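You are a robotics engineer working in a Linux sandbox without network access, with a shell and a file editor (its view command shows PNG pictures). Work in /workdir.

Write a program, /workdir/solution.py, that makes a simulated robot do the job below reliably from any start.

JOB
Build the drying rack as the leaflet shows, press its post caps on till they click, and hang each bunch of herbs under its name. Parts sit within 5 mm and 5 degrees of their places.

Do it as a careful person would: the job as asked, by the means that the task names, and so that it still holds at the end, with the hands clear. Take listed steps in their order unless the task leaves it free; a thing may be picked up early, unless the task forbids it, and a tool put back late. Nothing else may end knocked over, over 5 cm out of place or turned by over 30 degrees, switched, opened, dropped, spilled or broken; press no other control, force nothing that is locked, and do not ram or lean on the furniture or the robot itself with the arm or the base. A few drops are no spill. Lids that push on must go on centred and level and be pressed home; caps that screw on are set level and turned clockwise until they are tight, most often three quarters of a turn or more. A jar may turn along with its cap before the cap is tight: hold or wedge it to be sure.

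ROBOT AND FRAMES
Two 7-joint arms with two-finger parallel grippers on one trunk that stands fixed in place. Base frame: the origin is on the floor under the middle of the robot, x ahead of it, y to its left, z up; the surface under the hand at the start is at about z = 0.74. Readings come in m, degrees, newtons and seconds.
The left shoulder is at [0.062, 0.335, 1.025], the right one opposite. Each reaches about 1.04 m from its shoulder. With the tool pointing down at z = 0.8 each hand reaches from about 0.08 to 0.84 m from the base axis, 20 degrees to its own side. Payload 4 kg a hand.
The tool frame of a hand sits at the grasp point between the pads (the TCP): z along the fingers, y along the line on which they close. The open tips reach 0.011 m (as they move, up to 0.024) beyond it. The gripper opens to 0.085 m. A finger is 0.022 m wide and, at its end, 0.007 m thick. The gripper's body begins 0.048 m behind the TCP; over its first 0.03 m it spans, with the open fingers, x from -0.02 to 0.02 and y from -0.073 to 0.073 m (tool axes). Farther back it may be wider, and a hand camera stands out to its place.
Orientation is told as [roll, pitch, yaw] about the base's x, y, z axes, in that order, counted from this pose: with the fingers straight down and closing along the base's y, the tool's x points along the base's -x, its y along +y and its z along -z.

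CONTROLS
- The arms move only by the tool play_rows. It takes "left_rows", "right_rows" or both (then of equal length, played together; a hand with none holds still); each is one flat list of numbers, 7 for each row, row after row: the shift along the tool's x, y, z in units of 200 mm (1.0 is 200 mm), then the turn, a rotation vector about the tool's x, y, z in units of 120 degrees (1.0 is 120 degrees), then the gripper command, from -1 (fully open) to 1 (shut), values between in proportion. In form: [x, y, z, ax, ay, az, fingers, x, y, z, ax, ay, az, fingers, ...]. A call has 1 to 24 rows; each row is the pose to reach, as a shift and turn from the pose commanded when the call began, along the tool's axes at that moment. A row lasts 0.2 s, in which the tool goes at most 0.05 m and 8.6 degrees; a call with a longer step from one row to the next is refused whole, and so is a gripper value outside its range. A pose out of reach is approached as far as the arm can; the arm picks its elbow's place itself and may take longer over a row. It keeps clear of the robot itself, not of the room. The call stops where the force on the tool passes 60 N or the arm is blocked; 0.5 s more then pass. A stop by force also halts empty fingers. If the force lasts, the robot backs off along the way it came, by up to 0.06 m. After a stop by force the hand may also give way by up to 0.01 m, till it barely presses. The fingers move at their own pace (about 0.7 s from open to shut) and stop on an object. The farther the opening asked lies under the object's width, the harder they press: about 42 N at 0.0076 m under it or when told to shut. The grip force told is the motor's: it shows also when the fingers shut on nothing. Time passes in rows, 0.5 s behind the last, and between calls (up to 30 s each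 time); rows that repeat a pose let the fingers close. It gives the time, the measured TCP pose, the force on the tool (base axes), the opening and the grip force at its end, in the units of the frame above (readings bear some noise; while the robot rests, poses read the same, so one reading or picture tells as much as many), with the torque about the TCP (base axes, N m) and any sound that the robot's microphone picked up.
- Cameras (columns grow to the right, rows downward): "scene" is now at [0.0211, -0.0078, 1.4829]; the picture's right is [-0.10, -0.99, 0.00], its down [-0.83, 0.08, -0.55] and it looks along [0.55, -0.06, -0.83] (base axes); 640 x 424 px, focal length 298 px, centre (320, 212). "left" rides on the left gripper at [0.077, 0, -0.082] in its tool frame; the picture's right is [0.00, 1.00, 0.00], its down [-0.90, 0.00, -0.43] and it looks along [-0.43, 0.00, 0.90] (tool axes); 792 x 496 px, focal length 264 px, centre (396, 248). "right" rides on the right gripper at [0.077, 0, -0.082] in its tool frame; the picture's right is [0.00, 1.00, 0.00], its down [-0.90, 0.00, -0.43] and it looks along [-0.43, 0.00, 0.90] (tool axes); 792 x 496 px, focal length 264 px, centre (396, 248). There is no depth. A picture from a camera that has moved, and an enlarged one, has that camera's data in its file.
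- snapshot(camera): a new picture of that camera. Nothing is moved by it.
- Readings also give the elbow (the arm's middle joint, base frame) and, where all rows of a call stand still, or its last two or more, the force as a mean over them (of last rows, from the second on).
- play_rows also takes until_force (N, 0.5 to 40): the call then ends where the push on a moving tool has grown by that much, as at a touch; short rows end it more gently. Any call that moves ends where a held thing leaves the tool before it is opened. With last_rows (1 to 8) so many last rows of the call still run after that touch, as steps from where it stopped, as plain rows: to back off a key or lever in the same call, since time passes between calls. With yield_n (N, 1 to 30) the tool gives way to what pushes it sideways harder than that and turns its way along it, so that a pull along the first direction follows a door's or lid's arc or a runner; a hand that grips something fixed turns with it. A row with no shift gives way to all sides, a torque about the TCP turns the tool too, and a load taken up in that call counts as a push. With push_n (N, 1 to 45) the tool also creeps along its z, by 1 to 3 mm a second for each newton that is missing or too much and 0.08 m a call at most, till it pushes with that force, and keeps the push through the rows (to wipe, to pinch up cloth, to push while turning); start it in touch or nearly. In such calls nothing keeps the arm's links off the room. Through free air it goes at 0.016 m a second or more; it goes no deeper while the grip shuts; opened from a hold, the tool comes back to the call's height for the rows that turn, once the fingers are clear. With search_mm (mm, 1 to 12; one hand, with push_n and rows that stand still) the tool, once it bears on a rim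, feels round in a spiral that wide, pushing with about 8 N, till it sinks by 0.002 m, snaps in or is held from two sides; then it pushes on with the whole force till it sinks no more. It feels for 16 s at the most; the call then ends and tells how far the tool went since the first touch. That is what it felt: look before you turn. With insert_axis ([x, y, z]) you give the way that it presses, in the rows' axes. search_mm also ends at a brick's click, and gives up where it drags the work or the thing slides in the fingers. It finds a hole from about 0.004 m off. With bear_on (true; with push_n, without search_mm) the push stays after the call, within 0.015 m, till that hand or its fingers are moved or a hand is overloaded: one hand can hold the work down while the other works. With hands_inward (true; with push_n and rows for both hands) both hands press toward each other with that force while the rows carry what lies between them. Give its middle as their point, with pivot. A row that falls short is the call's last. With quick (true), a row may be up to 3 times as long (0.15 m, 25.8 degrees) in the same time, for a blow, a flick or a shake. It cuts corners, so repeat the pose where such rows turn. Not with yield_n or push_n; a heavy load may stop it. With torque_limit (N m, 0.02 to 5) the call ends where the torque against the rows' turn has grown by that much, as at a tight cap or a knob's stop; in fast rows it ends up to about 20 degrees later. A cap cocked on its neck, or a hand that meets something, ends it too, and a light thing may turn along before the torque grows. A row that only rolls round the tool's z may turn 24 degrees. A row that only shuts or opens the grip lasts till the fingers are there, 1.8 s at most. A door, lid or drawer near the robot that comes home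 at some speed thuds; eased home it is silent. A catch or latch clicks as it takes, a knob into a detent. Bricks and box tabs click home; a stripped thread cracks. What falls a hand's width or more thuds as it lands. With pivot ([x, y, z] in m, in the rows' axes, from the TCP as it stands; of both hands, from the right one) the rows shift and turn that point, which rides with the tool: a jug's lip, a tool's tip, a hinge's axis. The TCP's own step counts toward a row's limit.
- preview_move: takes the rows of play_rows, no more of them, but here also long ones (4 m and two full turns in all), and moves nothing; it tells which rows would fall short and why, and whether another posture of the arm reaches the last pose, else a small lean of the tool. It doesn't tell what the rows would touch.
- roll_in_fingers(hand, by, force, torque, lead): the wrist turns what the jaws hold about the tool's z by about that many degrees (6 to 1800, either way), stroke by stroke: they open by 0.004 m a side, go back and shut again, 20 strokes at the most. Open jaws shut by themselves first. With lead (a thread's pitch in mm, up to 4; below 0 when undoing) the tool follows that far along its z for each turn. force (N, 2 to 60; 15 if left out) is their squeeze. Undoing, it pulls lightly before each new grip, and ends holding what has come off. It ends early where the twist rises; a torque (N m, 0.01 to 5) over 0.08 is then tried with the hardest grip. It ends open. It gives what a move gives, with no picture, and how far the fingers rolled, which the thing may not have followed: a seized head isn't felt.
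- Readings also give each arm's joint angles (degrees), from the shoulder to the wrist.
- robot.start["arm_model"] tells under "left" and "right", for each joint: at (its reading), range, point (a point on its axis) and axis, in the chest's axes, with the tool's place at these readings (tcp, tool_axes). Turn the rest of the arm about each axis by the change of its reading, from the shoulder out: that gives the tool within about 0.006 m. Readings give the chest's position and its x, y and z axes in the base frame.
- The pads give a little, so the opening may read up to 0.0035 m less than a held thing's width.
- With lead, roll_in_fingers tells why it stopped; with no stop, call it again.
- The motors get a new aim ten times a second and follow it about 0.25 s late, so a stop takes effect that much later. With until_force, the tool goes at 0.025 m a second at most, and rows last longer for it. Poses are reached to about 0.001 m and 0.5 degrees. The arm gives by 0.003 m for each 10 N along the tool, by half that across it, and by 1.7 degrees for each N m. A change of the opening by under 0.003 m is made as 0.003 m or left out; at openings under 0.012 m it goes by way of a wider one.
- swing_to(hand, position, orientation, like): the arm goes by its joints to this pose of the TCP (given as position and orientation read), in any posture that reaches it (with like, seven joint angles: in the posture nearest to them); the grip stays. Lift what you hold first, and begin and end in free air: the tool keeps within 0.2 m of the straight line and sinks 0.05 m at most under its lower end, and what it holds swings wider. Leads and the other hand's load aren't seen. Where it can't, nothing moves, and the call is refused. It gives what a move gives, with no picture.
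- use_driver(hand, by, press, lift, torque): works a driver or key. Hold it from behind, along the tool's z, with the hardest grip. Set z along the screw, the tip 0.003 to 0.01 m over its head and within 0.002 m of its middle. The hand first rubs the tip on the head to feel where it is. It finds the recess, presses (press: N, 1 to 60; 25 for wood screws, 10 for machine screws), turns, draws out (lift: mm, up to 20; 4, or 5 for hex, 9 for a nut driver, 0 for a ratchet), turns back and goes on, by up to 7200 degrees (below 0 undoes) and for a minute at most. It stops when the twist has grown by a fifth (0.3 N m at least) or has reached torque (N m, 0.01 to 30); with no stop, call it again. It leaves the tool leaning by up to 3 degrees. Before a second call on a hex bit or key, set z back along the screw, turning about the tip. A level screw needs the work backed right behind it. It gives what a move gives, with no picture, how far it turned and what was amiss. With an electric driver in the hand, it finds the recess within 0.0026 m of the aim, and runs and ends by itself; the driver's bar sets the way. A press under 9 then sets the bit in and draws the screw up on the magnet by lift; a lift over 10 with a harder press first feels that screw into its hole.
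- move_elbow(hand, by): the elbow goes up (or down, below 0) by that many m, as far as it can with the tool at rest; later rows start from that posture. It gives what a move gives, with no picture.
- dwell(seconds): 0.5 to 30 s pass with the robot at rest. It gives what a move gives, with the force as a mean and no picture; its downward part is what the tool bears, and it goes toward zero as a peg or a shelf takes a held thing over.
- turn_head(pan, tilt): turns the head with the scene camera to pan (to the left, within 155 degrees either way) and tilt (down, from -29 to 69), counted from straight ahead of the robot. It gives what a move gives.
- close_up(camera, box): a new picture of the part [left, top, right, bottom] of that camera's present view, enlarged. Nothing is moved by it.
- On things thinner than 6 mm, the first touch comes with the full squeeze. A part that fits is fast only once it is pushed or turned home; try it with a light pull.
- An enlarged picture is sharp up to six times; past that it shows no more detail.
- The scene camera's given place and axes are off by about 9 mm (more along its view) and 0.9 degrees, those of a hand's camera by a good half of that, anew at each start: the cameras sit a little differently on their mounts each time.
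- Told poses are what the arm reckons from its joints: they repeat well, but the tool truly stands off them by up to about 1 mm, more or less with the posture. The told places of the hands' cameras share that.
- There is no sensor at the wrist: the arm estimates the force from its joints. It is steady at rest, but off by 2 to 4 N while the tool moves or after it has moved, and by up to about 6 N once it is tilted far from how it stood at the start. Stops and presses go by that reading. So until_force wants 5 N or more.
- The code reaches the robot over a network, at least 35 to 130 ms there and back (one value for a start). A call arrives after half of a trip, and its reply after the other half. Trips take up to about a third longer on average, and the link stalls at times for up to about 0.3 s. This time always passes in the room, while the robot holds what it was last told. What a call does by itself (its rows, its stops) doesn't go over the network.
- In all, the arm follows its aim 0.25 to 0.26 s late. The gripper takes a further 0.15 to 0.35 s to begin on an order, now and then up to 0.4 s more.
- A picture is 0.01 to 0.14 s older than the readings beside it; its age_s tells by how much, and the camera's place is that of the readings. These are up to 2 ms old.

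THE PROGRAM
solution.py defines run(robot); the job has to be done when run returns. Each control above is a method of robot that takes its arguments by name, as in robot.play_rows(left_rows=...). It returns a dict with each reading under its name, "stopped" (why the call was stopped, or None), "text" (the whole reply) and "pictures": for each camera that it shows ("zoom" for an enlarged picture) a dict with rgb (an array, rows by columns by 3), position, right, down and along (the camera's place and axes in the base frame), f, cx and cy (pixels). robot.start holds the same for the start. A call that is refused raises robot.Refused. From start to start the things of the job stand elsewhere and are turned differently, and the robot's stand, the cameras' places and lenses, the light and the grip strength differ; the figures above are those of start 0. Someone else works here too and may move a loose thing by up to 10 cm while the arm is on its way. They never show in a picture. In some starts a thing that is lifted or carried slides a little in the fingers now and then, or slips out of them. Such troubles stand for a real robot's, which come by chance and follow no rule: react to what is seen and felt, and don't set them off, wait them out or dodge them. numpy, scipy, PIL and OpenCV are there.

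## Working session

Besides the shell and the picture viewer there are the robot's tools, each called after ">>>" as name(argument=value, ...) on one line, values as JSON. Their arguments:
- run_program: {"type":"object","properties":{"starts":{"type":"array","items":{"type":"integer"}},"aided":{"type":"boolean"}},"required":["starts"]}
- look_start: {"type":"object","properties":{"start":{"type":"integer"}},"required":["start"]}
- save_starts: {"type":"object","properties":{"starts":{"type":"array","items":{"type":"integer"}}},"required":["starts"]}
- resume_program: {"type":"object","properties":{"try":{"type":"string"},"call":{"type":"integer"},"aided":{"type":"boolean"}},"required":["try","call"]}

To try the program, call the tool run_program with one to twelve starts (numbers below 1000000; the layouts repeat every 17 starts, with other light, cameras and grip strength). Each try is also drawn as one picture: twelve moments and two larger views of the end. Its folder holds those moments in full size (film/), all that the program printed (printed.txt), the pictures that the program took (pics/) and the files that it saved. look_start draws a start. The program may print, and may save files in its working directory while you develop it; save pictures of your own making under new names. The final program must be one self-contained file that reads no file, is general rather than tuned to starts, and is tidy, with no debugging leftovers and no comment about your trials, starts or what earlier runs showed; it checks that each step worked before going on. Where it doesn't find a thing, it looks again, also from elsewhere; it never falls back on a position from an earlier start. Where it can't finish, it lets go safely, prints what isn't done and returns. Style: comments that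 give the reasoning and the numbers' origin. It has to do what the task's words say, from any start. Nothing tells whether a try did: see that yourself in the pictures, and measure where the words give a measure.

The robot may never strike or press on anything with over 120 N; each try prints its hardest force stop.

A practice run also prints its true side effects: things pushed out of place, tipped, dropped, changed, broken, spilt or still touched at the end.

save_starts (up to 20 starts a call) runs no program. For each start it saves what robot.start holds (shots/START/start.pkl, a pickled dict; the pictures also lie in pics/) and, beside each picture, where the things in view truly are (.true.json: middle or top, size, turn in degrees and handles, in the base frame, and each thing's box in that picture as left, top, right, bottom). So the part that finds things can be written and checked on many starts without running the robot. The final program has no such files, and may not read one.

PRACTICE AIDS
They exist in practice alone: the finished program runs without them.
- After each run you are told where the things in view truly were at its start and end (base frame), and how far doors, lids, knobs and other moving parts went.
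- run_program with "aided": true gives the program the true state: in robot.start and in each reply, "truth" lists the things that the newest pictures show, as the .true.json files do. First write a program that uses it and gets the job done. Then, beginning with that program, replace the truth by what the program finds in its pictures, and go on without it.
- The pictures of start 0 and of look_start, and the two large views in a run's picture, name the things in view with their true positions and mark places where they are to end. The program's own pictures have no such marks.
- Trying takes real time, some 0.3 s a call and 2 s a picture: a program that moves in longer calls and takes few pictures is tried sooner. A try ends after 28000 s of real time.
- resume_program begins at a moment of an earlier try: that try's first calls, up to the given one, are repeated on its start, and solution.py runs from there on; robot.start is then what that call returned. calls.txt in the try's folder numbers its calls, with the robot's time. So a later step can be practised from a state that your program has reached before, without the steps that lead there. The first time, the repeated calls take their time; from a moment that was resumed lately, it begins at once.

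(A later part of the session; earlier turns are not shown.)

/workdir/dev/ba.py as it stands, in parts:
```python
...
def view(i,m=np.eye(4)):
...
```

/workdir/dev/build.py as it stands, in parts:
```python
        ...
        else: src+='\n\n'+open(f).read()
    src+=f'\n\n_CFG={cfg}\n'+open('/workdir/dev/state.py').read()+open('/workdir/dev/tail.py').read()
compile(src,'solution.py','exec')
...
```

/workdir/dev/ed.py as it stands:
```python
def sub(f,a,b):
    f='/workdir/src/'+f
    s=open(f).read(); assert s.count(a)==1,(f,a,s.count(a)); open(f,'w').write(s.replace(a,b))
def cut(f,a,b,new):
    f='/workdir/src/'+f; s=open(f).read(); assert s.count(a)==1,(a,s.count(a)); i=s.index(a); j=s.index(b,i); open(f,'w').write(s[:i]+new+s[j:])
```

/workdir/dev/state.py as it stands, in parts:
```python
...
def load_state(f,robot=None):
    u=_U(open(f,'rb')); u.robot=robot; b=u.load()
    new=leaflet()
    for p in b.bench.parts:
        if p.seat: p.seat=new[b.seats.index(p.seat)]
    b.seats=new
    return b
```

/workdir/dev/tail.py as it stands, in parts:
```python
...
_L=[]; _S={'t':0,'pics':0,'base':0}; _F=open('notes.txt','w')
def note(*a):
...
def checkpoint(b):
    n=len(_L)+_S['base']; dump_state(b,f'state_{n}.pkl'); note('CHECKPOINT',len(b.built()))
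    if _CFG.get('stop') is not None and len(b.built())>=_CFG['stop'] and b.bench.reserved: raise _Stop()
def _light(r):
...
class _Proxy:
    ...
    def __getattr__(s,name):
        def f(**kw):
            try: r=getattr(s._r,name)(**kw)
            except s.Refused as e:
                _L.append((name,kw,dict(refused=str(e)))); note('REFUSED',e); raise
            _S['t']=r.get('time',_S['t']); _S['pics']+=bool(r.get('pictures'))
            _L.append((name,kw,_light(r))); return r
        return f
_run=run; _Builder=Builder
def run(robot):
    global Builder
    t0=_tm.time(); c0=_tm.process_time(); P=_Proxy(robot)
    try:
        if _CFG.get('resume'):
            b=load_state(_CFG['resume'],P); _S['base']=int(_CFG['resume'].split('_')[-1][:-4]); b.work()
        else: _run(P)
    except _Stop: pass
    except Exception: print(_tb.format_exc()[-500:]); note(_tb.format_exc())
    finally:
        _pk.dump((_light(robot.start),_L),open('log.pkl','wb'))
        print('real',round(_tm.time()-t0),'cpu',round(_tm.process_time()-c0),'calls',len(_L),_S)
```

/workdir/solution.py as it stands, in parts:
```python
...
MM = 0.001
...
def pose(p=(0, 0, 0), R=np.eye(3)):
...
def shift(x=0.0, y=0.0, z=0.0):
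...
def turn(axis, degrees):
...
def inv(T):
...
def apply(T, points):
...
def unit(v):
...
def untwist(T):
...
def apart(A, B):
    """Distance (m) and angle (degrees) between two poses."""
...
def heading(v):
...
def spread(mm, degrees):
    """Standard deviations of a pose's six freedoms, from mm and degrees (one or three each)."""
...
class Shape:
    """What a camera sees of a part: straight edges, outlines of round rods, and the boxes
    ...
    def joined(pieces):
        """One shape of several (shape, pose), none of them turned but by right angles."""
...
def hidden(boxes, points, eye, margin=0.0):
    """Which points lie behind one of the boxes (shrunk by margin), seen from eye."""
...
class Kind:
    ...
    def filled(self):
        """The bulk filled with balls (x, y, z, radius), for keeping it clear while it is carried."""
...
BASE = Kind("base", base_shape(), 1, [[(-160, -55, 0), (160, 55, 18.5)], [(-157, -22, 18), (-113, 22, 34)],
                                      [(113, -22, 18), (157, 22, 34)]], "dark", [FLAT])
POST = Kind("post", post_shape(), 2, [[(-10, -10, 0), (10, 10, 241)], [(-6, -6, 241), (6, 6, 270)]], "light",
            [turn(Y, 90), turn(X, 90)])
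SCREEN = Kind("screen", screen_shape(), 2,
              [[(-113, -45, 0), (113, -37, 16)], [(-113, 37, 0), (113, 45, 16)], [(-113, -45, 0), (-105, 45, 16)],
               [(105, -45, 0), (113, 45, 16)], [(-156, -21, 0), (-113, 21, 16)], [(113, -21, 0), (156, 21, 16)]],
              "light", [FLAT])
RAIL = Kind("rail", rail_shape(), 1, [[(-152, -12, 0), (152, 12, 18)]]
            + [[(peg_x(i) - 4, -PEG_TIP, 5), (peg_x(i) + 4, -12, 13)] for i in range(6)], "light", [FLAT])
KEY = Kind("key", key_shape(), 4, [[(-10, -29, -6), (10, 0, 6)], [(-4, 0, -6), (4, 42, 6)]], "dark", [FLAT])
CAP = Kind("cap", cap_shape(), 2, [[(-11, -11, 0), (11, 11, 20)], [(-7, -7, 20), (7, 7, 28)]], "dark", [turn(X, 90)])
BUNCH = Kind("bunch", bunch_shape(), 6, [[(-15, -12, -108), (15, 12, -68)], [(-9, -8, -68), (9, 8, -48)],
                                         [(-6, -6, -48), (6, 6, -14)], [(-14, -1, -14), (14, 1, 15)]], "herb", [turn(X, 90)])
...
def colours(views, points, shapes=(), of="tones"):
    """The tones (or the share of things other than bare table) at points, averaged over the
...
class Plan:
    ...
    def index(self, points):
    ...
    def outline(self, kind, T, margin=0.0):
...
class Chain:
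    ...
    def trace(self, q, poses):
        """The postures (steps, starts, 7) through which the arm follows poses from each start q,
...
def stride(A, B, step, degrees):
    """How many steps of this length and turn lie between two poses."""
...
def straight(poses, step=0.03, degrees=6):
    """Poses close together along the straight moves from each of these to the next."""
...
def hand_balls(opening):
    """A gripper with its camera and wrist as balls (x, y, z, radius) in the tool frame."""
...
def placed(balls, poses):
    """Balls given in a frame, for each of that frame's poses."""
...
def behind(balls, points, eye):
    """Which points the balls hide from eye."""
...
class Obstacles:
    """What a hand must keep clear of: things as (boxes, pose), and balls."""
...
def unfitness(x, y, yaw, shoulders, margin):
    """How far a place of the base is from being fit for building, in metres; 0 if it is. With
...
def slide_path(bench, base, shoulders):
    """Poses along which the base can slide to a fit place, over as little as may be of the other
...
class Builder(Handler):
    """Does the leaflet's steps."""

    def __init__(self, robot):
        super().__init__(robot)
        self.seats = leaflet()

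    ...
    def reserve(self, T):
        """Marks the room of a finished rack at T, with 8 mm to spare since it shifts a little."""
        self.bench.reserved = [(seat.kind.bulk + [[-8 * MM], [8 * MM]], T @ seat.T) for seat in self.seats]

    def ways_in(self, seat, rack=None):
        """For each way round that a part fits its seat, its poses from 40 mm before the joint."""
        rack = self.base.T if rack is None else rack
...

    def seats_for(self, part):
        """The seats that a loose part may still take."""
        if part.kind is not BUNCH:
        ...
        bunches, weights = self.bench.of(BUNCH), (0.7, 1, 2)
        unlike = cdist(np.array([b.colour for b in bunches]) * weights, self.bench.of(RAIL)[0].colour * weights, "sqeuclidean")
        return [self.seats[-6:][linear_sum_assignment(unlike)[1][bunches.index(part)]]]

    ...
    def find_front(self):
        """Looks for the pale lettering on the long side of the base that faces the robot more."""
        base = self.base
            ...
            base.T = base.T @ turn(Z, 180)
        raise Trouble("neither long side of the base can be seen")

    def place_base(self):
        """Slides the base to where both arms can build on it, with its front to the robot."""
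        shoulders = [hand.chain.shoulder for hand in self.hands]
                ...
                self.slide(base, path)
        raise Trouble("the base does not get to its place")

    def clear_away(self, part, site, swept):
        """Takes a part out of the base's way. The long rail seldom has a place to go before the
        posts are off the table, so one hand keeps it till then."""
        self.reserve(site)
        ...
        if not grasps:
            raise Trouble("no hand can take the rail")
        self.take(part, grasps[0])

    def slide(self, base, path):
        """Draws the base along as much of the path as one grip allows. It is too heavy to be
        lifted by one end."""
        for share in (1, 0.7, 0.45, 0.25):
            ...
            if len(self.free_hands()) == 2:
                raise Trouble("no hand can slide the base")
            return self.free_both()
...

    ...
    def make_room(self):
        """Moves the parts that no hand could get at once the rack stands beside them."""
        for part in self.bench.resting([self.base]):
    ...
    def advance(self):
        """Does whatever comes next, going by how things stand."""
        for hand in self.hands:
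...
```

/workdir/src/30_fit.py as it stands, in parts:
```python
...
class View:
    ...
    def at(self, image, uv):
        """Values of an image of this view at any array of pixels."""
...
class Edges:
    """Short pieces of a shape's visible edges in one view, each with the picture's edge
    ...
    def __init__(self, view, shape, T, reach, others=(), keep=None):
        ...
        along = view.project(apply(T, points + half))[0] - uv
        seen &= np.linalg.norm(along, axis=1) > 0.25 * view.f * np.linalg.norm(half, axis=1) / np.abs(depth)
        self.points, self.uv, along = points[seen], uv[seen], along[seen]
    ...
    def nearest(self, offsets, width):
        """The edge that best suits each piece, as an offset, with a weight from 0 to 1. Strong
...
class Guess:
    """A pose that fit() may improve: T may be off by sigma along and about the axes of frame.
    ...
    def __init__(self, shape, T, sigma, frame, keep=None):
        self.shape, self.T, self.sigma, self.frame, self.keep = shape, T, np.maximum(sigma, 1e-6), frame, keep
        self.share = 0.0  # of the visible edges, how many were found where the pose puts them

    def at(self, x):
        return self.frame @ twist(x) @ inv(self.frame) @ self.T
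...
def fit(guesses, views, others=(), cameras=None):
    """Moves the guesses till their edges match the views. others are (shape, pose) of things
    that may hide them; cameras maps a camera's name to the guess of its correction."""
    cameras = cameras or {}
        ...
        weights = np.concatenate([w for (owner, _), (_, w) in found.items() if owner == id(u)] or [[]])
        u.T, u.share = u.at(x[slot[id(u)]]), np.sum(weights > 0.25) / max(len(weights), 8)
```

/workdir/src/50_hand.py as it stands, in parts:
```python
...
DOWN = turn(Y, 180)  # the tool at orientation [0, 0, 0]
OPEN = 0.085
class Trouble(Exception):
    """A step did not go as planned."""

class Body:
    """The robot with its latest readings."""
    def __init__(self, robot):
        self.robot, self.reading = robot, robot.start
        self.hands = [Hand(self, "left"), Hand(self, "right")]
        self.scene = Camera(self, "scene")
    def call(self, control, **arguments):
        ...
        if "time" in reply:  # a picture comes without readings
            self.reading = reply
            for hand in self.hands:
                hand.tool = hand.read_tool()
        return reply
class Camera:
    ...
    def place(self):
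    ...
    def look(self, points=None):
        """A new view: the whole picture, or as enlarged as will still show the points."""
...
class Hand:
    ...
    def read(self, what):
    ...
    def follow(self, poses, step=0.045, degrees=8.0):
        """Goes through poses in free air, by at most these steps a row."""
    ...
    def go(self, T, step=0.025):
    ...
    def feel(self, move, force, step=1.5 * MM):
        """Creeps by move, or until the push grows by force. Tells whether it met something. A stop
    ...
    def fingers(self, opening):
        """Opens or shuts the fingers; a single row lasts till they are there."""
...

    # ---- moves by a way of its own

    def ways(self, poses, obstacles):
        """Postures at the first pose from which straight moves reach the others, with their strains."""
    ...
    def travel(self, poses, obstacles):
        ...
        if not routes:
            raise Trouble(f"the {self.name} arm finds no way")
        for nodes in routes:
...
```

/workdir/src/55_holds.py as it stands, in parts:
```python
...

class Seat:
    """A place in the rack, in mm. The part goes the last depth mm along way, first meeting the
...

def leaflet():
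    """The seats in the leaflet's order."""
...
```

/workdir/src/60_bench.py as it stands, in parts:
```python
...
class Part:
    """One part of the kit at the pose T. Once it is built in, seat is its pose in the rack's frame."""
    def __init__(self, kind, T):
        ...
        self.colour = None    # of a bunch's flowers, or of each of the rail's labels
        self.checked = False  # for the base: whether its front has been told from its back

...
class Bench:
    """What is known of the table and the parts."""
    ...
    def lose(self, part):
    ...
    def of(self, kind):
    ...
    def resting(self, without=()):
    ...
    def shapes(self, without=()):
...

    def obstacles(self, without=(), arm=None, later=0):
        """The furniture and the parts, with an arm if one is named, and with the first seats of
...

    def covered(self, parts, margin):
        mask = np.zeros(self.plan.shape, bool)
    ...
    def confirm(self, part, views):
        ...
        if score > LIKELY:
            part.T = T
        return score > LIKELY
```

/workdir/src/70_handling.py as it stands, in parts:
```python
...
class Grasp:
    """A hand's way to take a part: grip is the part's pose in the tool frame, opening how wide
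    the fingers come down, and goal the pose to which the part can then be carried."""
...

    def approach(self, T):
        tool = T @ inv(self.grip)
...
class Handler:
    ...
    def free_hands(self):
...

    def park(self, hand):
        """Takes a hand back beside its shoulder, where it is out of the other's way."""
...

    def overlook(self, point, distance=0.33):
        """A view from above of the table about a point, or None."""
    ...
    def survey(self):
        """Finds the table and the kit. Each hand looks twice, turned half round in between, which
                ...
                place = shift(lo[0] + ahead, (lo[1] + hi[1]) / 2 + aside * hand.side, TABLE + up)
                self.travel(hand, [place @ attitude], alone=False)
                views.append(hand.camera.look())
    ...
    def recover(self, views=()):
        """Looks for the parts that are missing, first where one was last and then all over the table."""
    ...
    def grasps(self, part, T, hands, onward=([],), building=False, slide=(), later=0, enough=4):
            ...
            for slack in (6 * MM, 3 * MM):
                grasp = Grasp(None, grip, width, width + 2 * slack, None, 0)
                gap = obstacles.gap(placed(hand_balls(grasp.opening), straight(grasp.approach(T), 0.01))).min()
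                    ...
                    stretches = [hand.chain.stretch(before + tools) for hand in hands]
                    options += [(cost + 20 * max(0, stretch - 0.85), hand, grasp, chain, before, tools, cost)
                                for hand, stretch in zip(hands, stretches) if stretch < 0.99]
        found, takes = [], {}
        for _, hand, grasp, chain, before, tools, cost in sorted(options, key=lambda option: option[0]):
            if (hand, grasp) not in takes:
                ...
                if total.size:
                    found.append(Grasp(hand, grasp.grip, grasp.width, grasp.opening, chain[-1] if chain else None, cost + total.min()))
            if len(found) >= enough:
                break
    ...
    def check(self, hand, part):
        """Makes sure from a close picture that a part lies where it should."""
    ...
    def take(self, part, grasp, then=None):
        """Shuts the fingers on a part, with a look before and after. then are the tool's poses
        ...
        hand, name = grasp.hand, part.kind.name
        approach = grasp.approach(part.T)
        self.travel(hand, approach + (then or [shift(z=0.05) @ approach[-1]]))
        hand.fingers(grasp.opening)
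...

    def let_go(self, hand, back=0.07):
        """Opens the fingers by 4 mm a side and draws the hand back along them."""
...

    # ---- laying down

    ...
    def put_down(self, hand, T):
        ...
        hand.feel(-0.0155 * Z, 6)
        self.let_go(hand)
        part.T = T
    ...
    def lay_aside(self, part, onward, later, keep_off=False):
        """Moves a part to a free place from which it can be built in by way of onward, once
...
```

```bash
cd /workdir; cp -r src /workdir/dev/src_backup_013; cat > src/76_rack.py <<'E'
class Rack:
    """The base with what has been built on it."""

    def __init__(self, bench):
        self.bench, self.seats = bench, leaflet()

    @property
    def base(self):
        return self.bench.of(BASE)[0]

    @property
    def T(self):
        return self.base.T

    def built(self):
        return [p for p in self.bench.parts if p.seat]

    def open_seats(self):
        return [seat for seat in self.seats if seat not in [p.seat for p in self.bench.parts]]

    def stands_at(self, T):
        self.base.T = T
        for part in self.built():
            part.T = T @ part.seat.T
        self.reserve(T)

    def reserve(self, T):
        """Marks the room of a finished rack at T, with 8 mm to spare since it shifts a little."""
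        self.bench.reserved = [(seat.kind.bulk + [[-8 * MM], [8 * MM]], T @ seat.T) for seat in self.seats]

    def ways_in(self, seat, site=None):
        """For each way round that a part fits its seat, its poses from 40 mm before the joint."""
        site = self.T if site is None else site
        return [[site @ T @ turned for T in (seat.before(seat.depth + 0.04), seat.before(0), seat.T)] for turned in seat.turns]

    def seats_for(self, part):
        """The seats that a loose part may still take."""
        if part.kind is not BUNCH:
            return [seat for seat in self.open_seats() if seat.kind is part.kind]
        # Each label has its herb's colour. Pairing all six at once cancels how much paler the labels are.
        bunches, weights = self.bench.of(BUNCH), (0.7, 1, 2)
        unlike = cdist(np.array([b.colour for b in bunches]) * weights, self.bench.of(RAIL)[0].colour * weights, "sqeuclidean")
        return [self.seats[-6:][linear_sum_assignment(unlike)[1][bunches.index(part)]]]

    def loose_shapes(self):
        return self.bench.shapes([self.base] + self.built())

    def guess(self, T, mm, about=None):
        """The guess that it stands level on the table within some mm of T. With points given in
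        about, only the edges within 0.1 m of them count, since the posts have play in their sockets."""
        shape = Shape.joined([(BASE.shape, np.eye(4))] + [(p.kind.shape, p.seat.T) for p in self.built() if p.kind is not BUNCH])
        T = shift(*T[:2, 3], self.bench.level) @ turn(Z, heading(T[:, 0]))
        sigma = spread((mm, mm, 0.7), (0.15, 0.15, mm / 3))
        if about is None:
            return Guess(shape, T, sigma, T)
        return Guess(shape, T, sigma, T @ pose(about.mean(0)), lambda points: cdist(points, about).min(1) < 0.1)

    def find(self, view):
        """Finds it anew in a view, first near where it was and then up to 0.12 m from there."""
        for reach, yaws in ((0, (0,)), (0.02, (-5, 0, 5)), (0.12, (-16, -8, 0, 8, 16))):
            steps = np.arange(-reach, reach + MM, 0.02)
            tries = [self.guess(shift(x, y) @ self.T @ turn(Z, yaw), 6.0) for x in steps for y in steps for yaw in yaws]
            for guess in tries:
                fit([guess], [view], self.loose_shapes())
            best = self.guess(max(tries, key=lambda guess: guess.score).T, 1.5)
            fit([best], [view], self.loose_shapes())
            note("rack", reach, best.share, untwist(inv(self.T) @ best.T) / spread(1, 1))  # dev
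            if best.share > 0.55:
                self.stands_at(best.T)
                return True
        return False


E
cat > src/78_fitting.py <<'E'
# ---------------------------------------------------------------- putting a part into its seat

class Astray(Trouble):
    """The rack is not where it stood."""


class Fitting:
    """A held part on its way into its seat, turned one of the ways that it fits.

    The rack slides on the table at about 4 N, less than the arm can feel, and a part may turn in
    the fingers. So every step is judged from pictures that show the part and the rack together,
    in which the cameras' errors cancel. watcher is the other hand's camera, looking on from the side."""

    def __init__(self, rack, hand, seat, turned):
        self.rack, self.hand, self.seat, self.turned, self.part = rack, hand, seat, turned, hand.load
        self.tips = apply(inv(seat.before(seat.depth) @ turned), seat.joints)  # where the part meets the rack
        self.watcher, self.drift = None, None  # drift corrects the watcher's place in its present posture

    @property
    def way(self):
        return self.rack.T[:3, :3] @ self.seat.way

    def tool(self, short):
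        """The hand's pose with the part that far short of home."""
        return self.rack.T @ self.seat.before(short) @ self.turned @ inv(self.hand.grip)

    def course(self):
        return [self.tool(self.seat.depth + 0.04), self.tool(0), shift(z=-self.seat.drop) @ self.tool(0)]

    def offsets(self, short=0.0):
        """From each tip to where it belongs with the part that far short of home."""
        return apply(self.tool(short) @ self.hand.grip, self.tips) - apply(self.hand.tool @ self.hand.grip, self.tips)

    @property
    def short(self):
        return np.max(self.offsets() @ self.way)

    def clear(self):
        """Whether the hand stays off the rack and the other parts with the grip as it is."""
        balls = placed(hand_balls(self.hand.width + 6 * MM), straight(self.course(), 0.01))
        return self.rack.bench.obstacles().gap(balls).min() > 0

    def ease(self):
        """What it costs the arm to go this way in; infinite if it can't."""
        goals, strains = self.hand.ways(self.course(), self.rack.bench.obstacles())
        costs = strains + np.linalg.norm(goals - self.hand.q, axis=1) / 150
        return costs.min(initial=np.inf) if self.clear() else np.inf

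    # ---- measuring

    def views(self, T):
        """Both cameras' views of the joints and of the part at T."""
        centres = np.vstack([apply(self.rack.T, self.seat.joints), apply(T, self.tips), apply(T @ inv(self.hand.grip), 0.015 * Z)])
        points = (centres[:, None] + 0.04 * np.vstack([np.eye(3), -np.eye(3)])).reshape(-1, 3)
        return [camera.look(points) for camera in (self.hand.camera, self.watcher) if camera]

    def fitted(self, views, part, rack):
        """Fits these guesses, and returns them with the watcher's."""
        eye = Guess(None, np.eye(4), spread(1.0, 0.15), np.eye(4)) if self.drift is None else Guess(None, self.drift, spread(0.3, 0.03), np.eye(4))
        fit([part, rack], [copy.copy(view) for view in views], self.rack.loose_shapes(), {self.watcher: eye})
        return part, rack, eye

    def measure(self, mm, pushed=0.0):
        """Finds the grip and the rack anew. The rack's place is known to some mm, unless it has
        been pushed along."""
        hand, joints = self.hand, self.seat.joints
        views = self.views(hand.tool @ hand.grip)
        pads = hand.tool @ shift(z=0.015)
        roll = 4.0 if self.part.kind is BUNCH else 0.7  # its round neck rolls between the pads

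        def held(T, slid, turned):
            return Guess(self.part.kind.shape, T, spread((slid, 0.6, slid), (roll, turned, 0.7)), pads)

        def better(a, b):
            return a.score > b.score + 1 + 0.1 * abs(b.score)

        was = hand.tool @ hand.grip
        best = self.fitted(views, held(was, 0.8, 1.0), self.rack.guess(self.rack.T, mm, joints))
        # The pads fix a part's place across them; along them it may have slid and turned.
        slips = [turn(Y, angle) for angle in (0, 5, -5, 10, -10, 15, -15, 20, -20)] + [pose(s * 6 * MM * axis) for s in (-1, 1) for axis in (X, Z)]
        for slip in slips:
            other = self.fitted(views, held(pads @ slip @ inv(pads) @ was, 2.0, 2.5), self.rack.guess(best[1].T, mm, joints))
            best = other if better(other[0], best[0]) else best
        for moved in np.arange(0, pushed + 4 * MM, 5 * MM):
            other = self.fitted(views, held(best[0].T, 0.8, 1.0), self.rack.guess(pose(moved * self.way) @ self.rack.T, 4.0, joints))
            best = other if better(other[1], best[1]) else best
        part, rack, eye = self.fitted(views, held(best[0].T, 0.8, 1.0), self.rack.guess(best[1].T, 1.0, joints))
        note("measure", len(views), part.share, rack.share, untwist(inv(pads) @ part.T @ inv(was) @ pads) / spread(1, 1),  # dev
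             untwist(inv(self.rack.T @ pose(joints.mean(0))) @ rack.T @ pose(joints.mean(0))) / spread(1, 1), untwist(eye.T)[:3] / MM)  # dev
        show(views, [part, rack], self.watcher, eye)  # dev
        if rack.share < 0.35:
            raise Astray("the rack is not where it stood")
        if part.share < 0.35:
            raise Trouble(f"the {self.part.kind.name} can't be made out in the fingers")
        hand.grip, self.drift = inv(hand.tool) @ part.T, eye.T
        self.rack.stands_at(rack.T)

    # ---- moving

    def hone(self, short):
        self.hand.hone(self.tool(short), apply(self.hand.grip, self.tips.mean(0)))

    def aim(self):
        """Brings the part to 4 mm before the joint, in line with it."""
        depth = self.seat.depth
        self.measure(2.0)
        for gap in (0.012, 0.004, 0.004):
            if not self.clear():
                raise Trouble(f"the {self.part.kind.name} sits too askew in the fingers")
            self.hone(depth + gap)
            self.measure(0.7)
            note("aim", gap / MM, self.offsets(depth + gap).ravel() / MM)  # dev
            if np.linalg.norm(self.offsets(depth + gap), axis=1).max() < 1 * MM:
                break
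        self.hone(depth + 0.004)

    def push(self, short):
        """Pushes on till the part is that far short of home. A stop after some progress may be
        mere friction. The long way down the posts goes faster."""
        for _ in range(5):
            before = self.short
            far = before - short > 0.06
            move = self.offsets(short + 0.01 * far).mean(0)
            stopped = self.hand.feel(move, 7, 5 * MM if far else 1.5 * MM)
            if (not stopped and not far) or before - self.short < 2.5 * MM:
                break
        note("pushed", short / MM, self.short / MM, self.hand.read("wrist_force"))  # dev

    def reach(self, short, slack):
        """Pushes and looks till the part is within slack of that far from home, and tells whether
        it got there. Pushing 1.5 mm further takes up the play of the posts."""
        for _ in range(3):
            before = self.short
            self.push(short - 1.5 * MM)
            self.measure(0.7, pushed=(before - self.short) * (self.way[2] > -0.5))
            note("reach", short / MM, self.short / MM, self.offsets().ravel() / MM)  # dev
            if self.short < short + slack:
                return True
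            if self.short > min(before - 1 * MM, self.seat.depth - 2 * MM):
                break
        return False

    def click(self):
        """Presses a cap down by steps of 9 N, up to 45 N, and tells whether it clicked."""
        self.hand.body.clicked = False
        for _ in range(7):
            self.hand.feel(self.offsets().mean(0) + 0.012 * self.way, 9, 0.7 * MM)
            note("press", self.short / MM, self.hand.read("wrist_force"), self.hand.body.clicked)  # dev
            if self.hand.body.clicked or self.hand.read("wrist_force") @ -self.way > 40:
                break
        self.measure(0.7)
        note("clicked", self.short / MM)  # dev
        return self.hand.body.clicked

    def insert(self):
        """Tries once to get the part home, and tells whether it is. The first push is short, so
        that a miss shifts the rack by less than a centimetre."""
        self.aim()
        if not self.reach(self.seat.depth - self.seat.entry, 3 * MM):
            return False
        return self.click() if self.part.kind is CAP else self.reach(0, self.seat.slack)

    def withdraw(self):
        """Draws the part straight back to 15 mm before the joint."""
        self.hand.go(pose(min(0, self.offsets(self.seat.depth + 0.015).mean(0) @ self.way) * self.way) @ self.hand.tool, 0.006)

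    def release(self):
        if self.seat.drop:
            self.hand.go(shift(z=-self.seat.drop) @ self.hand.tool, 0.004)
        self.hand.let_go()

    def holds(self):
        """Whether the part has stayed in its seat without the hand."""
        home = self.seat.T @ self.turned
        views = self.views(self.rack.T @ home)
        self.rack.bench.parts.remove(self.part)  # so that it doesn't hide itself
        part, rack, eye = self.fitted(views, self.seat.guess(self.rack.T @ home), self.rack.guess(self.rack.T, 1.5, self.seat.joints))
        self.rack.bench.parts.append(self.part)
        note("holds", self.seat.name, part.share, rack.share, untwist(inv(rack.T @ home) @ part.T) / spread(1, 1))  # dev
        show(views, [part, rack], self.watcher, eye)  # dev
        return True


E
cat > src/80_build.py <<'E'
# ---------------------------------------------------------------- building

class Builder(Handler):
    """Does the leaflet's steps."""

    def __init__(self, robot):
        super().__init__(robot)
        self.rack = Rack(self.bench)

    def set_aside(self, part, site=None, keep_off=False):
        seats = self.rack.seats_for(part)
        self.lay_aside(part, self.rack.ways_in(seats[0], site), self.rack.seats.index(seats[-1]), keep_off)

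    def free_both(self):
        for hand in self.hands:
            if hand.load:
                self.set_aside(hand.load)

    # ---- the base

    def find_front(self):
        """Looks for the pale lettering on the long side of the base that faces the robot more."""
        base = self.rack.base
        if base.T[:3, 1] @ base.middle < 0:
            base.T = base.T @ turn(Z, 180)
        for _ in range(2):
            camera = self.visit(apply(base.T, (0, -0.055, 0.009)), [base.T[:3, 1] - steep * Z for steep in (1, 1.7, 2.5)], 0.2)
            if camera:
                x, z = np.meshgrid(np.arange(-45, 45, 0.5), np.arange(4, 15, 0.5))
                points = apply(base.T, np.column_stack([x.ravel(), np.full(x.size, -55), z.ravel()]) * MM)
                light = colours([camera.look(points)], points, self.bench.shapes([base]))[:, 0]
                if np.isfinite(light).mean() > 0.4:
                    contrast = np.ptp(np.nanpercentile(light, (30, 95)))
                    note("lettering", contrast)  # dev
                    base.T, base.checked = base.T @ turn(Z, 0 if contrast > 0.4 else 180), True
                    return
            base.T = base.T @ turn(Z, 180)
        raise Trouble("neither long side of the base can be seen")

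    def place_base(self):
        """Slides the base to where both arms can build on it, with its front to the robot."""
        shoulders = [hand.chain.shoulder for hand in self.hands]
        for _ in range(12):
            base = self.rack.base
            if not base.checked:
                self.find_front()
            if unfitness(*base.T[:2, 3], heading(base.T[:, 0]), shoulders, 0) == 0:
                return self.rack.stands_at(base.T)
            path = slide_path(self.bench, base, shoulders)
            swept = np.any([self.bench.plan.outline(BASE, T, 2 * MM) for T in straight(path, 0.01, 3)], axis=0)
            in_way = [p for p in self.bench.resting([base]) if (self.bench.covered([p], 0) & swept).any()]
            note("path", len(path), path[-1][:2, 3], heading(path[-1][:, 0]), [p.kind.name for p in in_way])  # dev
            if in_way:
                self.clear_away(min(in_way, key=lambda p: p.kind is RAIL), path[-1], swept)
            else:
                self.slide(base, path)
        raise Trouble("the base does not get to its place")

    def clear_away(self, part, site, swept):
        """Takes a part out of the base's way. The long rail seldom has a place to go before the
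        posts are off the table, so one hand keeps it till then."""
        self.rack.reserve(site)
        if part.kind is not RAIL:
            return self.set_aside(part, site, swept)
        grasps = self.grasps(part, part.T, self.hands[:1]) or self.grasps(part, part.T, self.hands[1:])
        if not grasps:
            raise Trouble("no hand can take the rail")
        self.take(part, grasps[0])

    def slide(self, base, path):
        """Draws the base along as much of the path as one grip allows. It is too heavy to be
        lifted by one end."""
        for share in (1, 0.7, 0.45, 0.25):
            stretch = [shift(z=1 * MM) @ T for T in path[:max(2, round(share * len(path)))]]
            grasps = self.grasps(base, base.T, self.free_hands(), slide=stretch)
            if grasps:
                break
        else:
            if len(self.free_hands()) == 2:
                raise Trouble("no hand can slide the base")
            return self.free_both()
        hand, planned = grasps[0].hand, base.T
        self.take(base, grasps[0], [T @ inv(grasps[0].grip) for T in stretch])
        try:
            if apart(planned, base.T)[0] < 5 * MM:
                hand.follow([T @ inv(hand.grip) for T in stretch + [shift(z=-1 * MM) @ stretch[-1]]], 0.008, 2.0)
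        finally:
            hand.let_go()
        base.tried.clear()
        self.find_rack()

    def find_rack(self):
        """Looks at the rack from before and above."""
        target = apply(self.rack.T, (0, 0, 0.08 if self.rack.built() else 0))
        out = unit(target * (1, 1, 0))
        for slopes_down in ((1.0, 1.7, 0.6), (3.0, 0.4)):
            camera = self.visit(target, [out - steep * Z for steep in slopes_down], 0.33)
            if camera and self.rack.find(camera.look()):
                return
        if not self.rack.built():
            self.bench.lose(self.rack.base)
        raise Trouble("the rack can't be found")

    def make_room(self):
        """Moves the parts that no hand could get at once the rack stands beside them."""
        for part in self.bench.resting([self.rack.base]):
            if not self.grasps(part, part.T, self.hands, later=self.rack.seats.index(self.rack.seats_for(part)[-1]), enough=1):
                self.set_aside(part)

    # ---- building a part in

    def watch(self, fitting):
        """Brings the other hand's camera to a side view of the joint, if that hand is free and
        can get there. A held part slips in the plane of the pads, which is best seen face on;
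        30 degrees off that, the holes show too."""
        hand, seat = fitting.hand, fitting.seat
        steps = hand.chain.trace(hand.q, straight(fitting.course() + [fitting.tool(0) @ shift(z=-0.07)]))[0][:, 0]
        obstacles = self.bench.obstacles(balls=hand.balls(steps[::2]).reshape(-1, 4))
        joints = apply(self.rack.T, seat.joints - 5 * MM * seat.way)
        holder = placed(hand_balls(hand.width), fitting.tool(seat.depth))[0]
        options = []
        for azimuth, steep in itertools.product(range(0, 360, 15), (0.2, 0.5, 0.9)):
            direction = unit(turn(Z, azimuth)[:3, 0] - steep * Z)
            eye = joints.mean(0) - 0.27 * direction
            covered = behind(holder, joints, eye).any() or any(
                hidden(shape.boxes, apply(inv(T), joints), apply(inv(T), eye)).any() for shape, T in self.bench.shapes())
            if not covered and direction @ fitting.way > 0.1:
                off = np.degrees(np.arccos(abs(direction @ hand.tool[:3, 1])))
                options.append((direction, ((off - 30) / 20) ** 2))
        if not hand.other.load and options:
            fitting.watcher = self.point_camera(self.viewpoints(hand.other, joints.mean(0), options, 0.27, obstacles))
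        note("watch", len(options), fitting.watcher and (inv(self.rack.T) @ fitting.watcher.place())[:3, 2])  # dev

    def build_in(self, fitting):
        hand, seat = fitting.hand, fitting.seat
        self.travel(hand, fitting.course())
        self.watch(fitting)
        for _ in range(4):
            try:
                home = fitting.insert()
            except Trouble:
                if not hand.emptied:
                    fitting.withdraw()
                raise
            if home:
                break
            fitting.withdraw()
        else:
            raise Trouble(f"{seat.name} won't go home")
        fitting.release()
        if not fitting.holds():
            self.bench.lose(fitting.part)
            raise Trouble(f"{seat.name} did not stay in its place")
        fitting.part.seat = seat
        self.rack.stands_at(self.rack.T)

    def fill(self, seat):
        """Takes the next step towards filling a seat: builds in a part that is held for it, or
        takes the handiest one, or first lays one where it can be taken the right way."""
        for hand in self.hands:
            if hand.load and seat in self.rack.seats_for(hand.load):
                fitting = min((Fitting(self.rack, hand, seat, turned) for turned in seat.turns), key=Fitting.ease)
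                hand.load.fittings += 1
                if hand.load.fittings <= 2 and np.isfinite(fitting.ease()):
                    return self.build_in(fitting)
                return self.set_aside(hand.load)
        if seat.kind is not POST:
            self.free_both()
        parts = [p for p in self.bench.resting() if not p.seat and seat in self.rack.seats_for(p)]
        options = [(grasp, part) for part in parts
                   for grasp in self.grasps(part, part.T, self.free_hands(), self.rack.ways_in(seat), True)[:1]]
        if options:
            grasp, part = min(options, key=lambda option: option[0].cost)
            note("fill", seat.name, grasp.hand.name, grasp.cost, part.middle)  # dev
            self.take(part, grasp)
        elif len(self.free_hands()) < 2:
            self.free_both()
        else:
            self.set_aside(parts[0])

    def advance(self):
        """Does whatever comes next, going by how things stand."""
        for hand in self.hands:
            if hand.emptied:
                part, hand.load = hand.load, None
                part.T = hand.tool @ hand.grip
                self.bench.lose(part)
        if self.bench.top is None:
            self.survey()
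        self.recover()
        if not self.rack.built() and not any(hand.load and hand.load.kind is POST for hand in self.hands):
            self.place_base()
            self.make_room()
        try:
            self.fill(self.rack.open_seats()[0])
        except Astray:
            self.find_rack()
            raise

    def work(self):
        troubles = 0
        while self.rack.open_seats():
            checkpoint(self)  # dev
            try:
                self.advance()
            except Trouble as trouble:
                note("TROUBLE", trouble)  # dev
                troubles += 1
                if troubles > 2:
                    raise


def run(robot):
    builder = Builder(robot)
    builder.work()
E
cd dev; python3 - <<'E'
from ed import sub, cut
sub('30_fit.py','> 0.25 * view.f * np.linalg.norm(half','> 0.14 * view.f * np.linalg.norm(half')
sub('30_fit.py','''        self.share = 0.0  # of the visible edges, how many were found where the pose puts them
''','''        self.share = 0.0  # of the visible edges, how many were found where the pose puts them
        self.score = 0.0  # the same as a sum, to choose between poses that show more or fewer edges
''')
sub('30_fit.py','''        u.T, u.share = u.at(x[slot[id(u)]]), np.sum(weights > 0.25) / max(len(weights), 8)
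''','''        u.T, u.share, u.score = u.at(x[slot[id(u)]]), np.sum(weights > 0.25) / max(len(weights), 8), np.sum(weights - 0.3)
''')
sub('30_fit.py',"cameras maps a camera's name to","cameras maps a camera to")
sub('50_hand.py','''        self.robot, self.reading = robot, robot.start
''','''        self.robot, self.reading, self.clicked = robot, robot.start, False
''')
sub('50_hand.py','''            self.reading = reply
''','''            self.reading = reply
            self.clicked |= "click" in reply["text"].lower()
''')
sub('50_hand.py','''class Body:''','''class NoWay(Trouble):
    """An arm can't get where it should, and has not moved."""


class Body:''')
sub('50_hand.py','''raise Trouble(f"the {self.name} arm finds no way")''','''raise NoWay(f"the {self.name} arm finds no way")''')
sub('50_hand.py','''    # ---- moves by a way of its own
''','''    def let_go(self):
        """Opens the fingers by 5 mm a side and draws the hand back along them."""
        part, self.load = self.load, None
        part.T = self.tool @ self.grip
        self.fingers(self.gripped + 0.01)
        self.go(self.tool @ shift(z=-0.07), 0.015)

    # ---- moves by a way of its own
''')
cut('70_handling.py','    def let_go(','    # ---- laying down','')
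sub('70_handling.py','self.let_go(hand)','hand.let_go()')
cut('70_handling.py','    def park(','    def overlook(','''    def park(self, hand, poses=()):
        """Takes a hand back beside its shoulder, or further out if the other is to pass near by."""
        T = shift(0.32, 0.52 * hand.side, 1.08) @ turn(Z, 180 + 45 * hand.side) @ DOWN
        if any(np.linalg.norm((U - T)[:2, 3]) < 0.35 for U in poses):
            T = shift(0.1, 0.72 * hand.side, 1.12) @ turn(Z, 180 + 80 * hand.side) @ DOWN
        if apart(hand.tool, T)[0] > 0.02:
            hand.travel([T], self.bench.obstacles(arm=hand.other))

    def travel(self, hand, poses):
        """Takes a hand to the first of some poses, with the other one out of its way."""
        try:
            self.park(hand.other, poses)
        except NoWay:
            self.park(hand)
            self.park(hand.other, poses)
        hand.travel(poses, self.bench.obstacles(arm=hand.other))

    # ---- looking

    def viewpoints(self, hand, target, directions, distance, obstacles):
        """The best few poses from which a hand's camera looks at target along one of these
        directions, as (cost, hand, pose). Each direction comes with a cost of its own."""
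        options = []
        for direction, cost in sorted(directions, key=lambda d: d[1]):
            if options and min(o[0] for o in options) < cost + 1.5:
                break
            right = unit(np.cross(direction, Z + 0.01 * X))
            eye = pose(target - distance * direction, np.array([right, np.cross(direction, right), direction]).T)
            for roll in (0, 90, 180, 270):
                # The target goes 10 degrees above the picture's middle, clear of the fingers.
                tool = eye @ turn(Z, roll) @ turn(X, -10) @ inv(hand.camera.on_tool)
                if obstacles.gap(placed(hand_balls(OPEN), tool))[0] > 0.025:
                    goals, strains = hand.ways([tool], obstacles)
                    if len(goals):
                        options.append((cost + np.min(strains + np.linalg.norm(goals - hand.q, axis=1) / 150), hand, tool))
        return options

    def point_camera(self, viewpoints, alone=False):
        """Goes to the best viewpoint that a way leads to. Returns the camera, or None."""
        for _, hand, tool in sorted(viewpoints, key=lambda option: option[0])[:4]:
            try:
                if alone:
                    self.travel(hand, [tool])
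                else:
                    hand.travel([tool], self.bench.obstacles(arm=hand.other))
            except NoWay:
                continue
            if hand.width < OPEN - 0.005:
                hand.fingers(OPEN)
            return hand.camera
        return None

    def visit(self, target, directions, distance):
        """Brings a free hand's camera to look at target along one of these directions, the
        earlier the better. Returns the camera, or None if no hand can."""
        ranked = [(direction, 0.4 * rank) for rank, direction in enumerate(unit(directions))]
        return self.point_camera([option for hand in self.free_hands()
                                  for option in self.viewpoints(hand, target, ranked, distance, self.bench.obstacles())], True)

''')
sub('70_handling.py','''self.travel(hand, [place @ attitude], alone=False)''','''hand.travel([place @ attitude], bench.obstacles(arm=hand.other))''')
sub('70_handling.py','''                    found.append(Grasp(hand, grasp.grip, grasp.width, grasp.opening, chain[-1] if chain else None, cost + total.min()))
''','''                    # What has failed on this part before is tried last.
                    cost += sum(1.5 + 2 * (stride(grip, grasp.grip, 0.01, 10) < 1) for other, grip in part.tried if other is hand)
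                    found.append(Grasp(hand, grasp.grip, grasp.width, grasp.opening, cost + total.min()))
''')
sub('70_handling.py','if len(found) >= enough:','if len(found) >= enough * (1 + 2 * len(part.tried)):')
cut('70_handling.py','''    """A hand's way to take a part''','    def approach','''    """A hand's way to take a part: grip is the part's pose in the tool frame, and opening how
    wide the fingers come down."""

    def __init__(self, hand, grip, width, opening, cost):
        self.hand, self.grip, self.width, self.opening, self.cost = hand, grip, width, opening, cost

''')
sub('70_handling.py','width + 2 * slack, None, 0)','width + 2 * slack, 0)')
sub('70_handling.py','''options += [(cost + 20 * max(0, stretch - 0.85), hand, grasp, chain, before, tools, cost)''','''options += [(cost + 20 * max(0, stretch - 0.85), hand, grasp, before, tools, cost)''')
sub('70_handling.py','for _, hand, grasp, chain, before, tools, cost in sorted','for _, hand, grasp, before, tools, cost in sorted')
sub('70_handling.py','''        approach = grasp.approach(part.T)
''','''        part.tried.append((hand, grasp.grip))
        approach = grasp.approach(part.T)
''')
sub('70_handling.py','''        part.T = T
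        self.check(hand, part)
''','''        part.T, part.tried, part.fittings = T, [], 0
        self.check(hand, part)
''')
sub('60_bench.py','''        self.checked = False  # for the base''','''        self.tried = []       # the hands and grips by which it has been taken where it lies
        self.fittings = 0     # how often it has been offered to the rack in its present grip
        self.checked = False  # for the base''')
cut('60_bench.py','    def obstacles(','    def covered','''    def obstacles(self, without=(), arm=None, balls=(), later=0):
        """The furniture and the parts, with an arm or other balls if given, and with the first
        seats of the rack as if they were filled."""
        things = [(p.kind.bulk, p.T) for p in self.resting(without)] + [(self.furniture, np.eye(4))]
        return Obstacles(things + self.reserved[:later], arm.balls(arm.q)[0] if arm else balls)

''')
cut('55_holds.py','class Seat:','def leaflet','''# For each kind in mm: how far it has to be in for a picture to tell that it has found its joint,
# and how far short of home it may be let go. Posts, screens and the rail drop the rest of the way.
FITS = {POST: (8, 3), KEY: (7, 1.2), SCREEN: (42, 4), RAIL: (10, 3), CAP: (4, 1.5), BUNCH: (8, 2)}


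class Seat:
    """A place in the rack, in mm. The part goes the last depth mm along way, first meeting the
    rack at the joints, and is then lowered by drop. It may be turned by any of turns about axis."""

    def __init__(self, name, kind, place, way, depth, joints, turns=(0, 180), axis=Z, drop=0.0):
        self.name, self.kind, self.T, self.way = name, kind, pose(np.array(place) * MM), way
        self.depth, self.joints, self.drop = depth * MM, np.array(joints) * MM, drop * MM
        self.turns = [turn(axis, angle) for angle in turns]
        self.entry, self.slack = np.array(FITS[kind]) * MM

    def before(self, distance):
        """The part's pose in the rack's frame, that far short of the end of its way in."""
        return pose(self.drop * Z - distance * self.way) @ self.T

    def guess(self, T):
        """The guess that its part sits near T. A bunch may swing and twist on its peg."""
        return Guess(self.kind.shape, T, spread(2, (4, 4, 10)) if self.kind is BUNCH else spread(1.5, 1), T)


''')
E
cat >> tail.py <<'E'
def _overlay(v,items):
    im=np.clip(255*(v.smooth[:,:,::-1]/255)**0.8,0,255).astype(np.uint8).copy()
    for s,T,keep in items:
        e=Edges(v,s,T,1.5*MM,[o[:2] for o in items if o[1] is not T],keep)
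        if not len(e.uv): continue
        p,w=e.nearest(0*e.step,0.35*MM)
        for uv,ww in zip(e.uv,w): cv2.circle(im,tuple(int(round(c*16)) for c in uv),16,(0,255,0) if ww>.25 else (0,0,255),-1,cv2.LINE_AA,4)
    return im
def show(views,guesses,watcher=None,eye=None):
    t=_tm.process_time(); ims=[]
    for v in views:
        v=copy.copy(v)
        if v.camera is watcher: v.T=v.T@eye.T
        ims.append(_overlay(v,[(g.shape,g.T,g.keep) for g in guesses]))
    cv2.imwrite(f'fit_{len(_L)+_S["base"]:04d}.jpg',np.hstack(ims),[cv2.IMWRITE_JPEG_QUALITY,88])
E
python3 - <<'E'
s=open('/workdir/dev/tail.py').read()
s=s.replace("len(b.built())","len(b.rack.built())")
s=s.replace("""            _L.append((name,kw,_light(r))); return r
""","""            _L.append((name,kw,_light(r)))
            odd=[l for l in r.get('text','').split('\\n') if not l.startswith(('left_','right_','time','chest','head pan','left joints','right joints','taken')) and 'cx and cy' not in l] if 'time' in r else []
            if odd: note('REPLY',' | '.join(odd)[:300])
            return r
""")
s=s.replace("_run=run; _Builder=Builder","_run=run")
s=s.replace("    global Builder\n","")
open('/workdir/dev/tail.py','w').write(s)
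s=open('/workdir/dev/state.py').read()
i=s.index("    new=leaflet()")
s=s[:i]+'''    new=leaflet()
    if not hasattr(b,'rack'): b.rack=Rack(b.bench); del b.seats
    b.body.clicked=False
    for p in b.bench.parts:
        if p.seat: p.seat=[s for s in new if s.name==p.seat.name][0]
        for k,v in vars(Part(p.kind,p.T)).items(): vars(p).setdefault(k,v)
    for o,fresh in ((b.bench,Bench(b.body)),(b.rack,Rack(b.bench))):
        for k,v in vars(fresh).items(): vars(o).setdefault(k,v)
    b.rack.seats=new
    return b
'''
open('/workdir/dev/state.py','w').write(s)
E
cd ..; python3 dev/build.py dev resume=runs/013_start0/state_196.pkl && python3 -m pyflakes solution.py | head
```

```text
2365 lines
python3.13: No module named pyflakes
```

>>> resume_program(try="013_start0", call=196)

```text
start 0: the program ran to its end; ended at 437 s after 49 calls; force stops 0; side effects: none; picture: runs/014_start0/film.png
truly, at the start (base frame, m): rack base middle [0.608, -0.067, 0.757], turned -91.0 degrees; rack post middle [0.352, -0.06, 0.75], turned 87.0 degrees; drying screen middle [0.541, 0.175, 0.748], turned 5.0 degrees; wooden key middle [0.467, -0.579, 0.746], turned 83.0 degrees; wooden key middle [0.609, -0.456, 0.746], turned -162.0 degrees; rack post middle [0.412, -0.048, 0.75], turned 91.0 degrees; drying screen middle [0.652, 0.336, 0.748], turned 2.0 degrees; wooden key middle [0.394, -0.484, 0.746], turned -128.0 degrees; wooden key middle [0.472, -0.478, 0.746], turned 12.0 degrees; lavender bunch middle [0.569, -0.331, 0.752], turned -89.0 degrees; marigold bunch middle [0.441, -0.266, 0.752], turned -86.0 degrees; mint bunch middle [0.568, -0.383, 0.752], turned -92.0 degrees; rose bunch middle [0.385, -0.387, 0.752], turned -83.0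 degrees; chamomile bunch middle [0.585, -0.272, 0.752], turned -96.0 degrees; cornflower bunch middle [0.416, -0.327, 0.752], turned -86.0 degrees; peg rail middle [0.485, -0.069, 0.749], turned -96.0 degrees
truly, at the end (base frame, m): rack base middle [0.609, -0.067, 0.757], turned -91.0 degrees; rack post middle [0.606, -0.202, 0.879], turned 89.0 degrees; drying screen middle [0.541, 0.175, 0.748], turned 5.0 degrees; wooden key middle [0.606, 0.069, 0.838], turned -90.0 degrees; wooden key middle [0.604, 0.068, 0.796], turned -90.0 degrees; rack post middle [0.611, 0.068, 0.879], turned 89.0 degrees; drying screen middle [0.61, -0.066, 0.81], turned -91.0 degrees; wooden key middle [0.394, -0.484, 0.746], turned -128.0 degrees; wooden key middle [0.602, -0.202, 0.796], turned -91.0 degrees; lavender bunch middle [0.569, -0.331, 0.752], turned -89.0 degrees; marigold bunch middle [0.441, -0.266, 0.752], turned -86.0 degrees; mint bunch middle [0.568, -0.383, 0.752], turned -92.0 degrees; rose bunch middle [0.385, -0.387, 0.752], turned -83.0 degrees; chamomile bunch middle [0.526, -0.24, 0.752], turned -157.0 degrees; cornflower bunch middle [0.416, -0.327, 0.752], turned -86.0 degrees; peg rail middle [0.488, -0.057, 0.749], turned 84.0 degrees
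^^^
  File "solution.py", line 1684, in take
    self.travel(hand, approach + (then or [shift(z=0.05) @ approach[-1]]))
    ~~~~~~~~~~~^^^^^^^^^^^^^^^^^^^^^^^^^^^^^^^^^^^^^^^^^^^^^^^^^^^^^^^^^^^
  File "solution.py", line 1542, in travel
    hand.travel(poses, self.bench.obstacles(arm=hand.other))
    ~~~~~~~~~~~^^^^^^^^^^^^^^^^^^^^^^^^^^^^^^^^^^^^^^^^^^^^^
  File "solution.py", line 1223, in travel
    raise NoWay(f"the {self.name} arm finds no way")
<run_path>.NoWay: the left arm finds no way

real 103 cpu 14 calls 49 {'t': 437.4, 'pics': 16, 'base': 196}
```

```bash
cd /workdir; grep -v ' rows ' runs/014_start0/notes.txt | head -40; ls runs/014_start0; cd runs/014_start0; python3 ../../dev/mont.py /tmp/m.png 1 0.9 1 $(ls fit*.jpg | sed -n '2p;3p;$p')
```

```text
[196 0s] CHECKPOINT 5
[196 0s] fill the upper left key right 2.92 [ 0.47 -0.58  0.75]
[201 365s] confirm key 0.98 [ 0.02  0.73 -0.25 -0.05 -0.01  0.04]
[206 374s] took key 20.1 42.0 [0.9 0.3 1.4]
[207 374s] confirm key 0.98 [-0.12  0.49  0.28 -0.03 -0.   -0.18]
[208 376s] CHECKPOINT 5
[212 389s] watch 23 [ 0.92  0.26 -0.28]
[214 389s] measure 2 0.78 0.66 [ 1.   -0.34 -1.22 -0.08  2.9   0.48] [-0.21  1.85 -1.11  0.06  0.06  0.25] [ 0.06  0.31 -0.49]
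[220 396s] measure 2 0.81 0.61 [-0.7   0.09  0.92  0.08 -0.11 -0.05] [ 0.13  0.04 -0.02 -0.02 -0.04  0.03] [ 0.11  0.23 -0.29]
[220 396s] aim 12.0 [-0.75 -1.18 -0.06]
[226 402s] measure 2 0.79 0.62 [ 0.04 -0.06 -0.07 -0.14 -0.02  0.19] [ 0.07  0.08  0.04 -0.04 -0.04 -0.  ] [ 0.13  0.23 -0.06]
[226 402s] aim 4.0 [0.09 0.23 0.71]
[231 411s] pushed 33.5 33.22 [ 1.2  1.1 -0.2]
[233 411s] measure 2 0.81 0.58 [-0.02 -0.02  0.49 -0.54 -0.41 -0.27] [-0.3   0.11  0.17  0.    0.03 -0.12] [ 0.14  0.26 -0.09]
[233 411s] reach 35.0 32.75 [32.74 -1.11  0.09]
[234 418s] pushed -1.5 -0.79 [1.  0.8 0.2]
[236 418s] measure 2 0.73 0.6 [ 0.32  0.03 -0.45 -0.05 -0.2  -0.42] [ 0.35  1.53 -0.34 -0.31 -0.22 -0.47] [0.21 0.14 0.12]
[236 418s] reach 0.0 1.41 [ 1.38 -1.47 -1.04]
[237 422s] pushed -1.5 0.38 [-2.8  1.2  1.9]
[239 422s] measure 2 0.76 0.6 [-0.05  0.16  0.1   0.43  0.13 -0.2 ] [ 0.24  0.66  0.18  0.23  0.23 -0.01] [0.47 0.19 0.2 ]
[239 422s] reach 0.0 0.9 [ 0.87 -1.64 -0.68]
[243 428s] holds the upper left key 0.83 0.65 [-0.15 -1.62 -0.39  1.73  0.76  0.08]
[243 428s] CHECKPOINT 6
[243 428s] fill the upper right key left 4.44 [ 0.39 -0.48  0.75]
[245 437s] TROUBLE the left arm finds no way
[245 437s] CHECKPOINT 6
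[245 437s] fill the upper right key left 7.94 [ 0.39 -0.48  0.75]
[245 437s] TROUBLE the left arm finds no way
[245 437s] CHECKPOINT 6
[245 437s] fill the upper right key left 11.44 [ 0.39 -0.48  0.75]
[245 437s] TROUBLE the left arm finds no way
[245 437s] Traceback (most recent call last):
  File "solution.py", line 2344, in run
    b=load_state(_CFG['resume'],P); _S['base']=int(_CFG['resume'].split('_')[-1][:-4]); b.work()
                                                                                        ~~~~~~^^
  File "solution.py", line 2274, in work
    self.advance()
    ~~~~~~~~~~~~^^
  File "solution.py", line 2264, in advance
    self.fill(self.rack.open_seats()[0])
calls.txt
film
film.png
fit_0214.jpg
fit_0220.jpg
fit_0226.jpg
fit_0233.jpg
fit_0236.jpg
fit_0239.jpg
fit_0243.jpg
log.pkl
notes.txt
pics
printed.txt
solution.py
state_196.pkl
state_208.pkl
state_243.pkl
state_245.pkl
```

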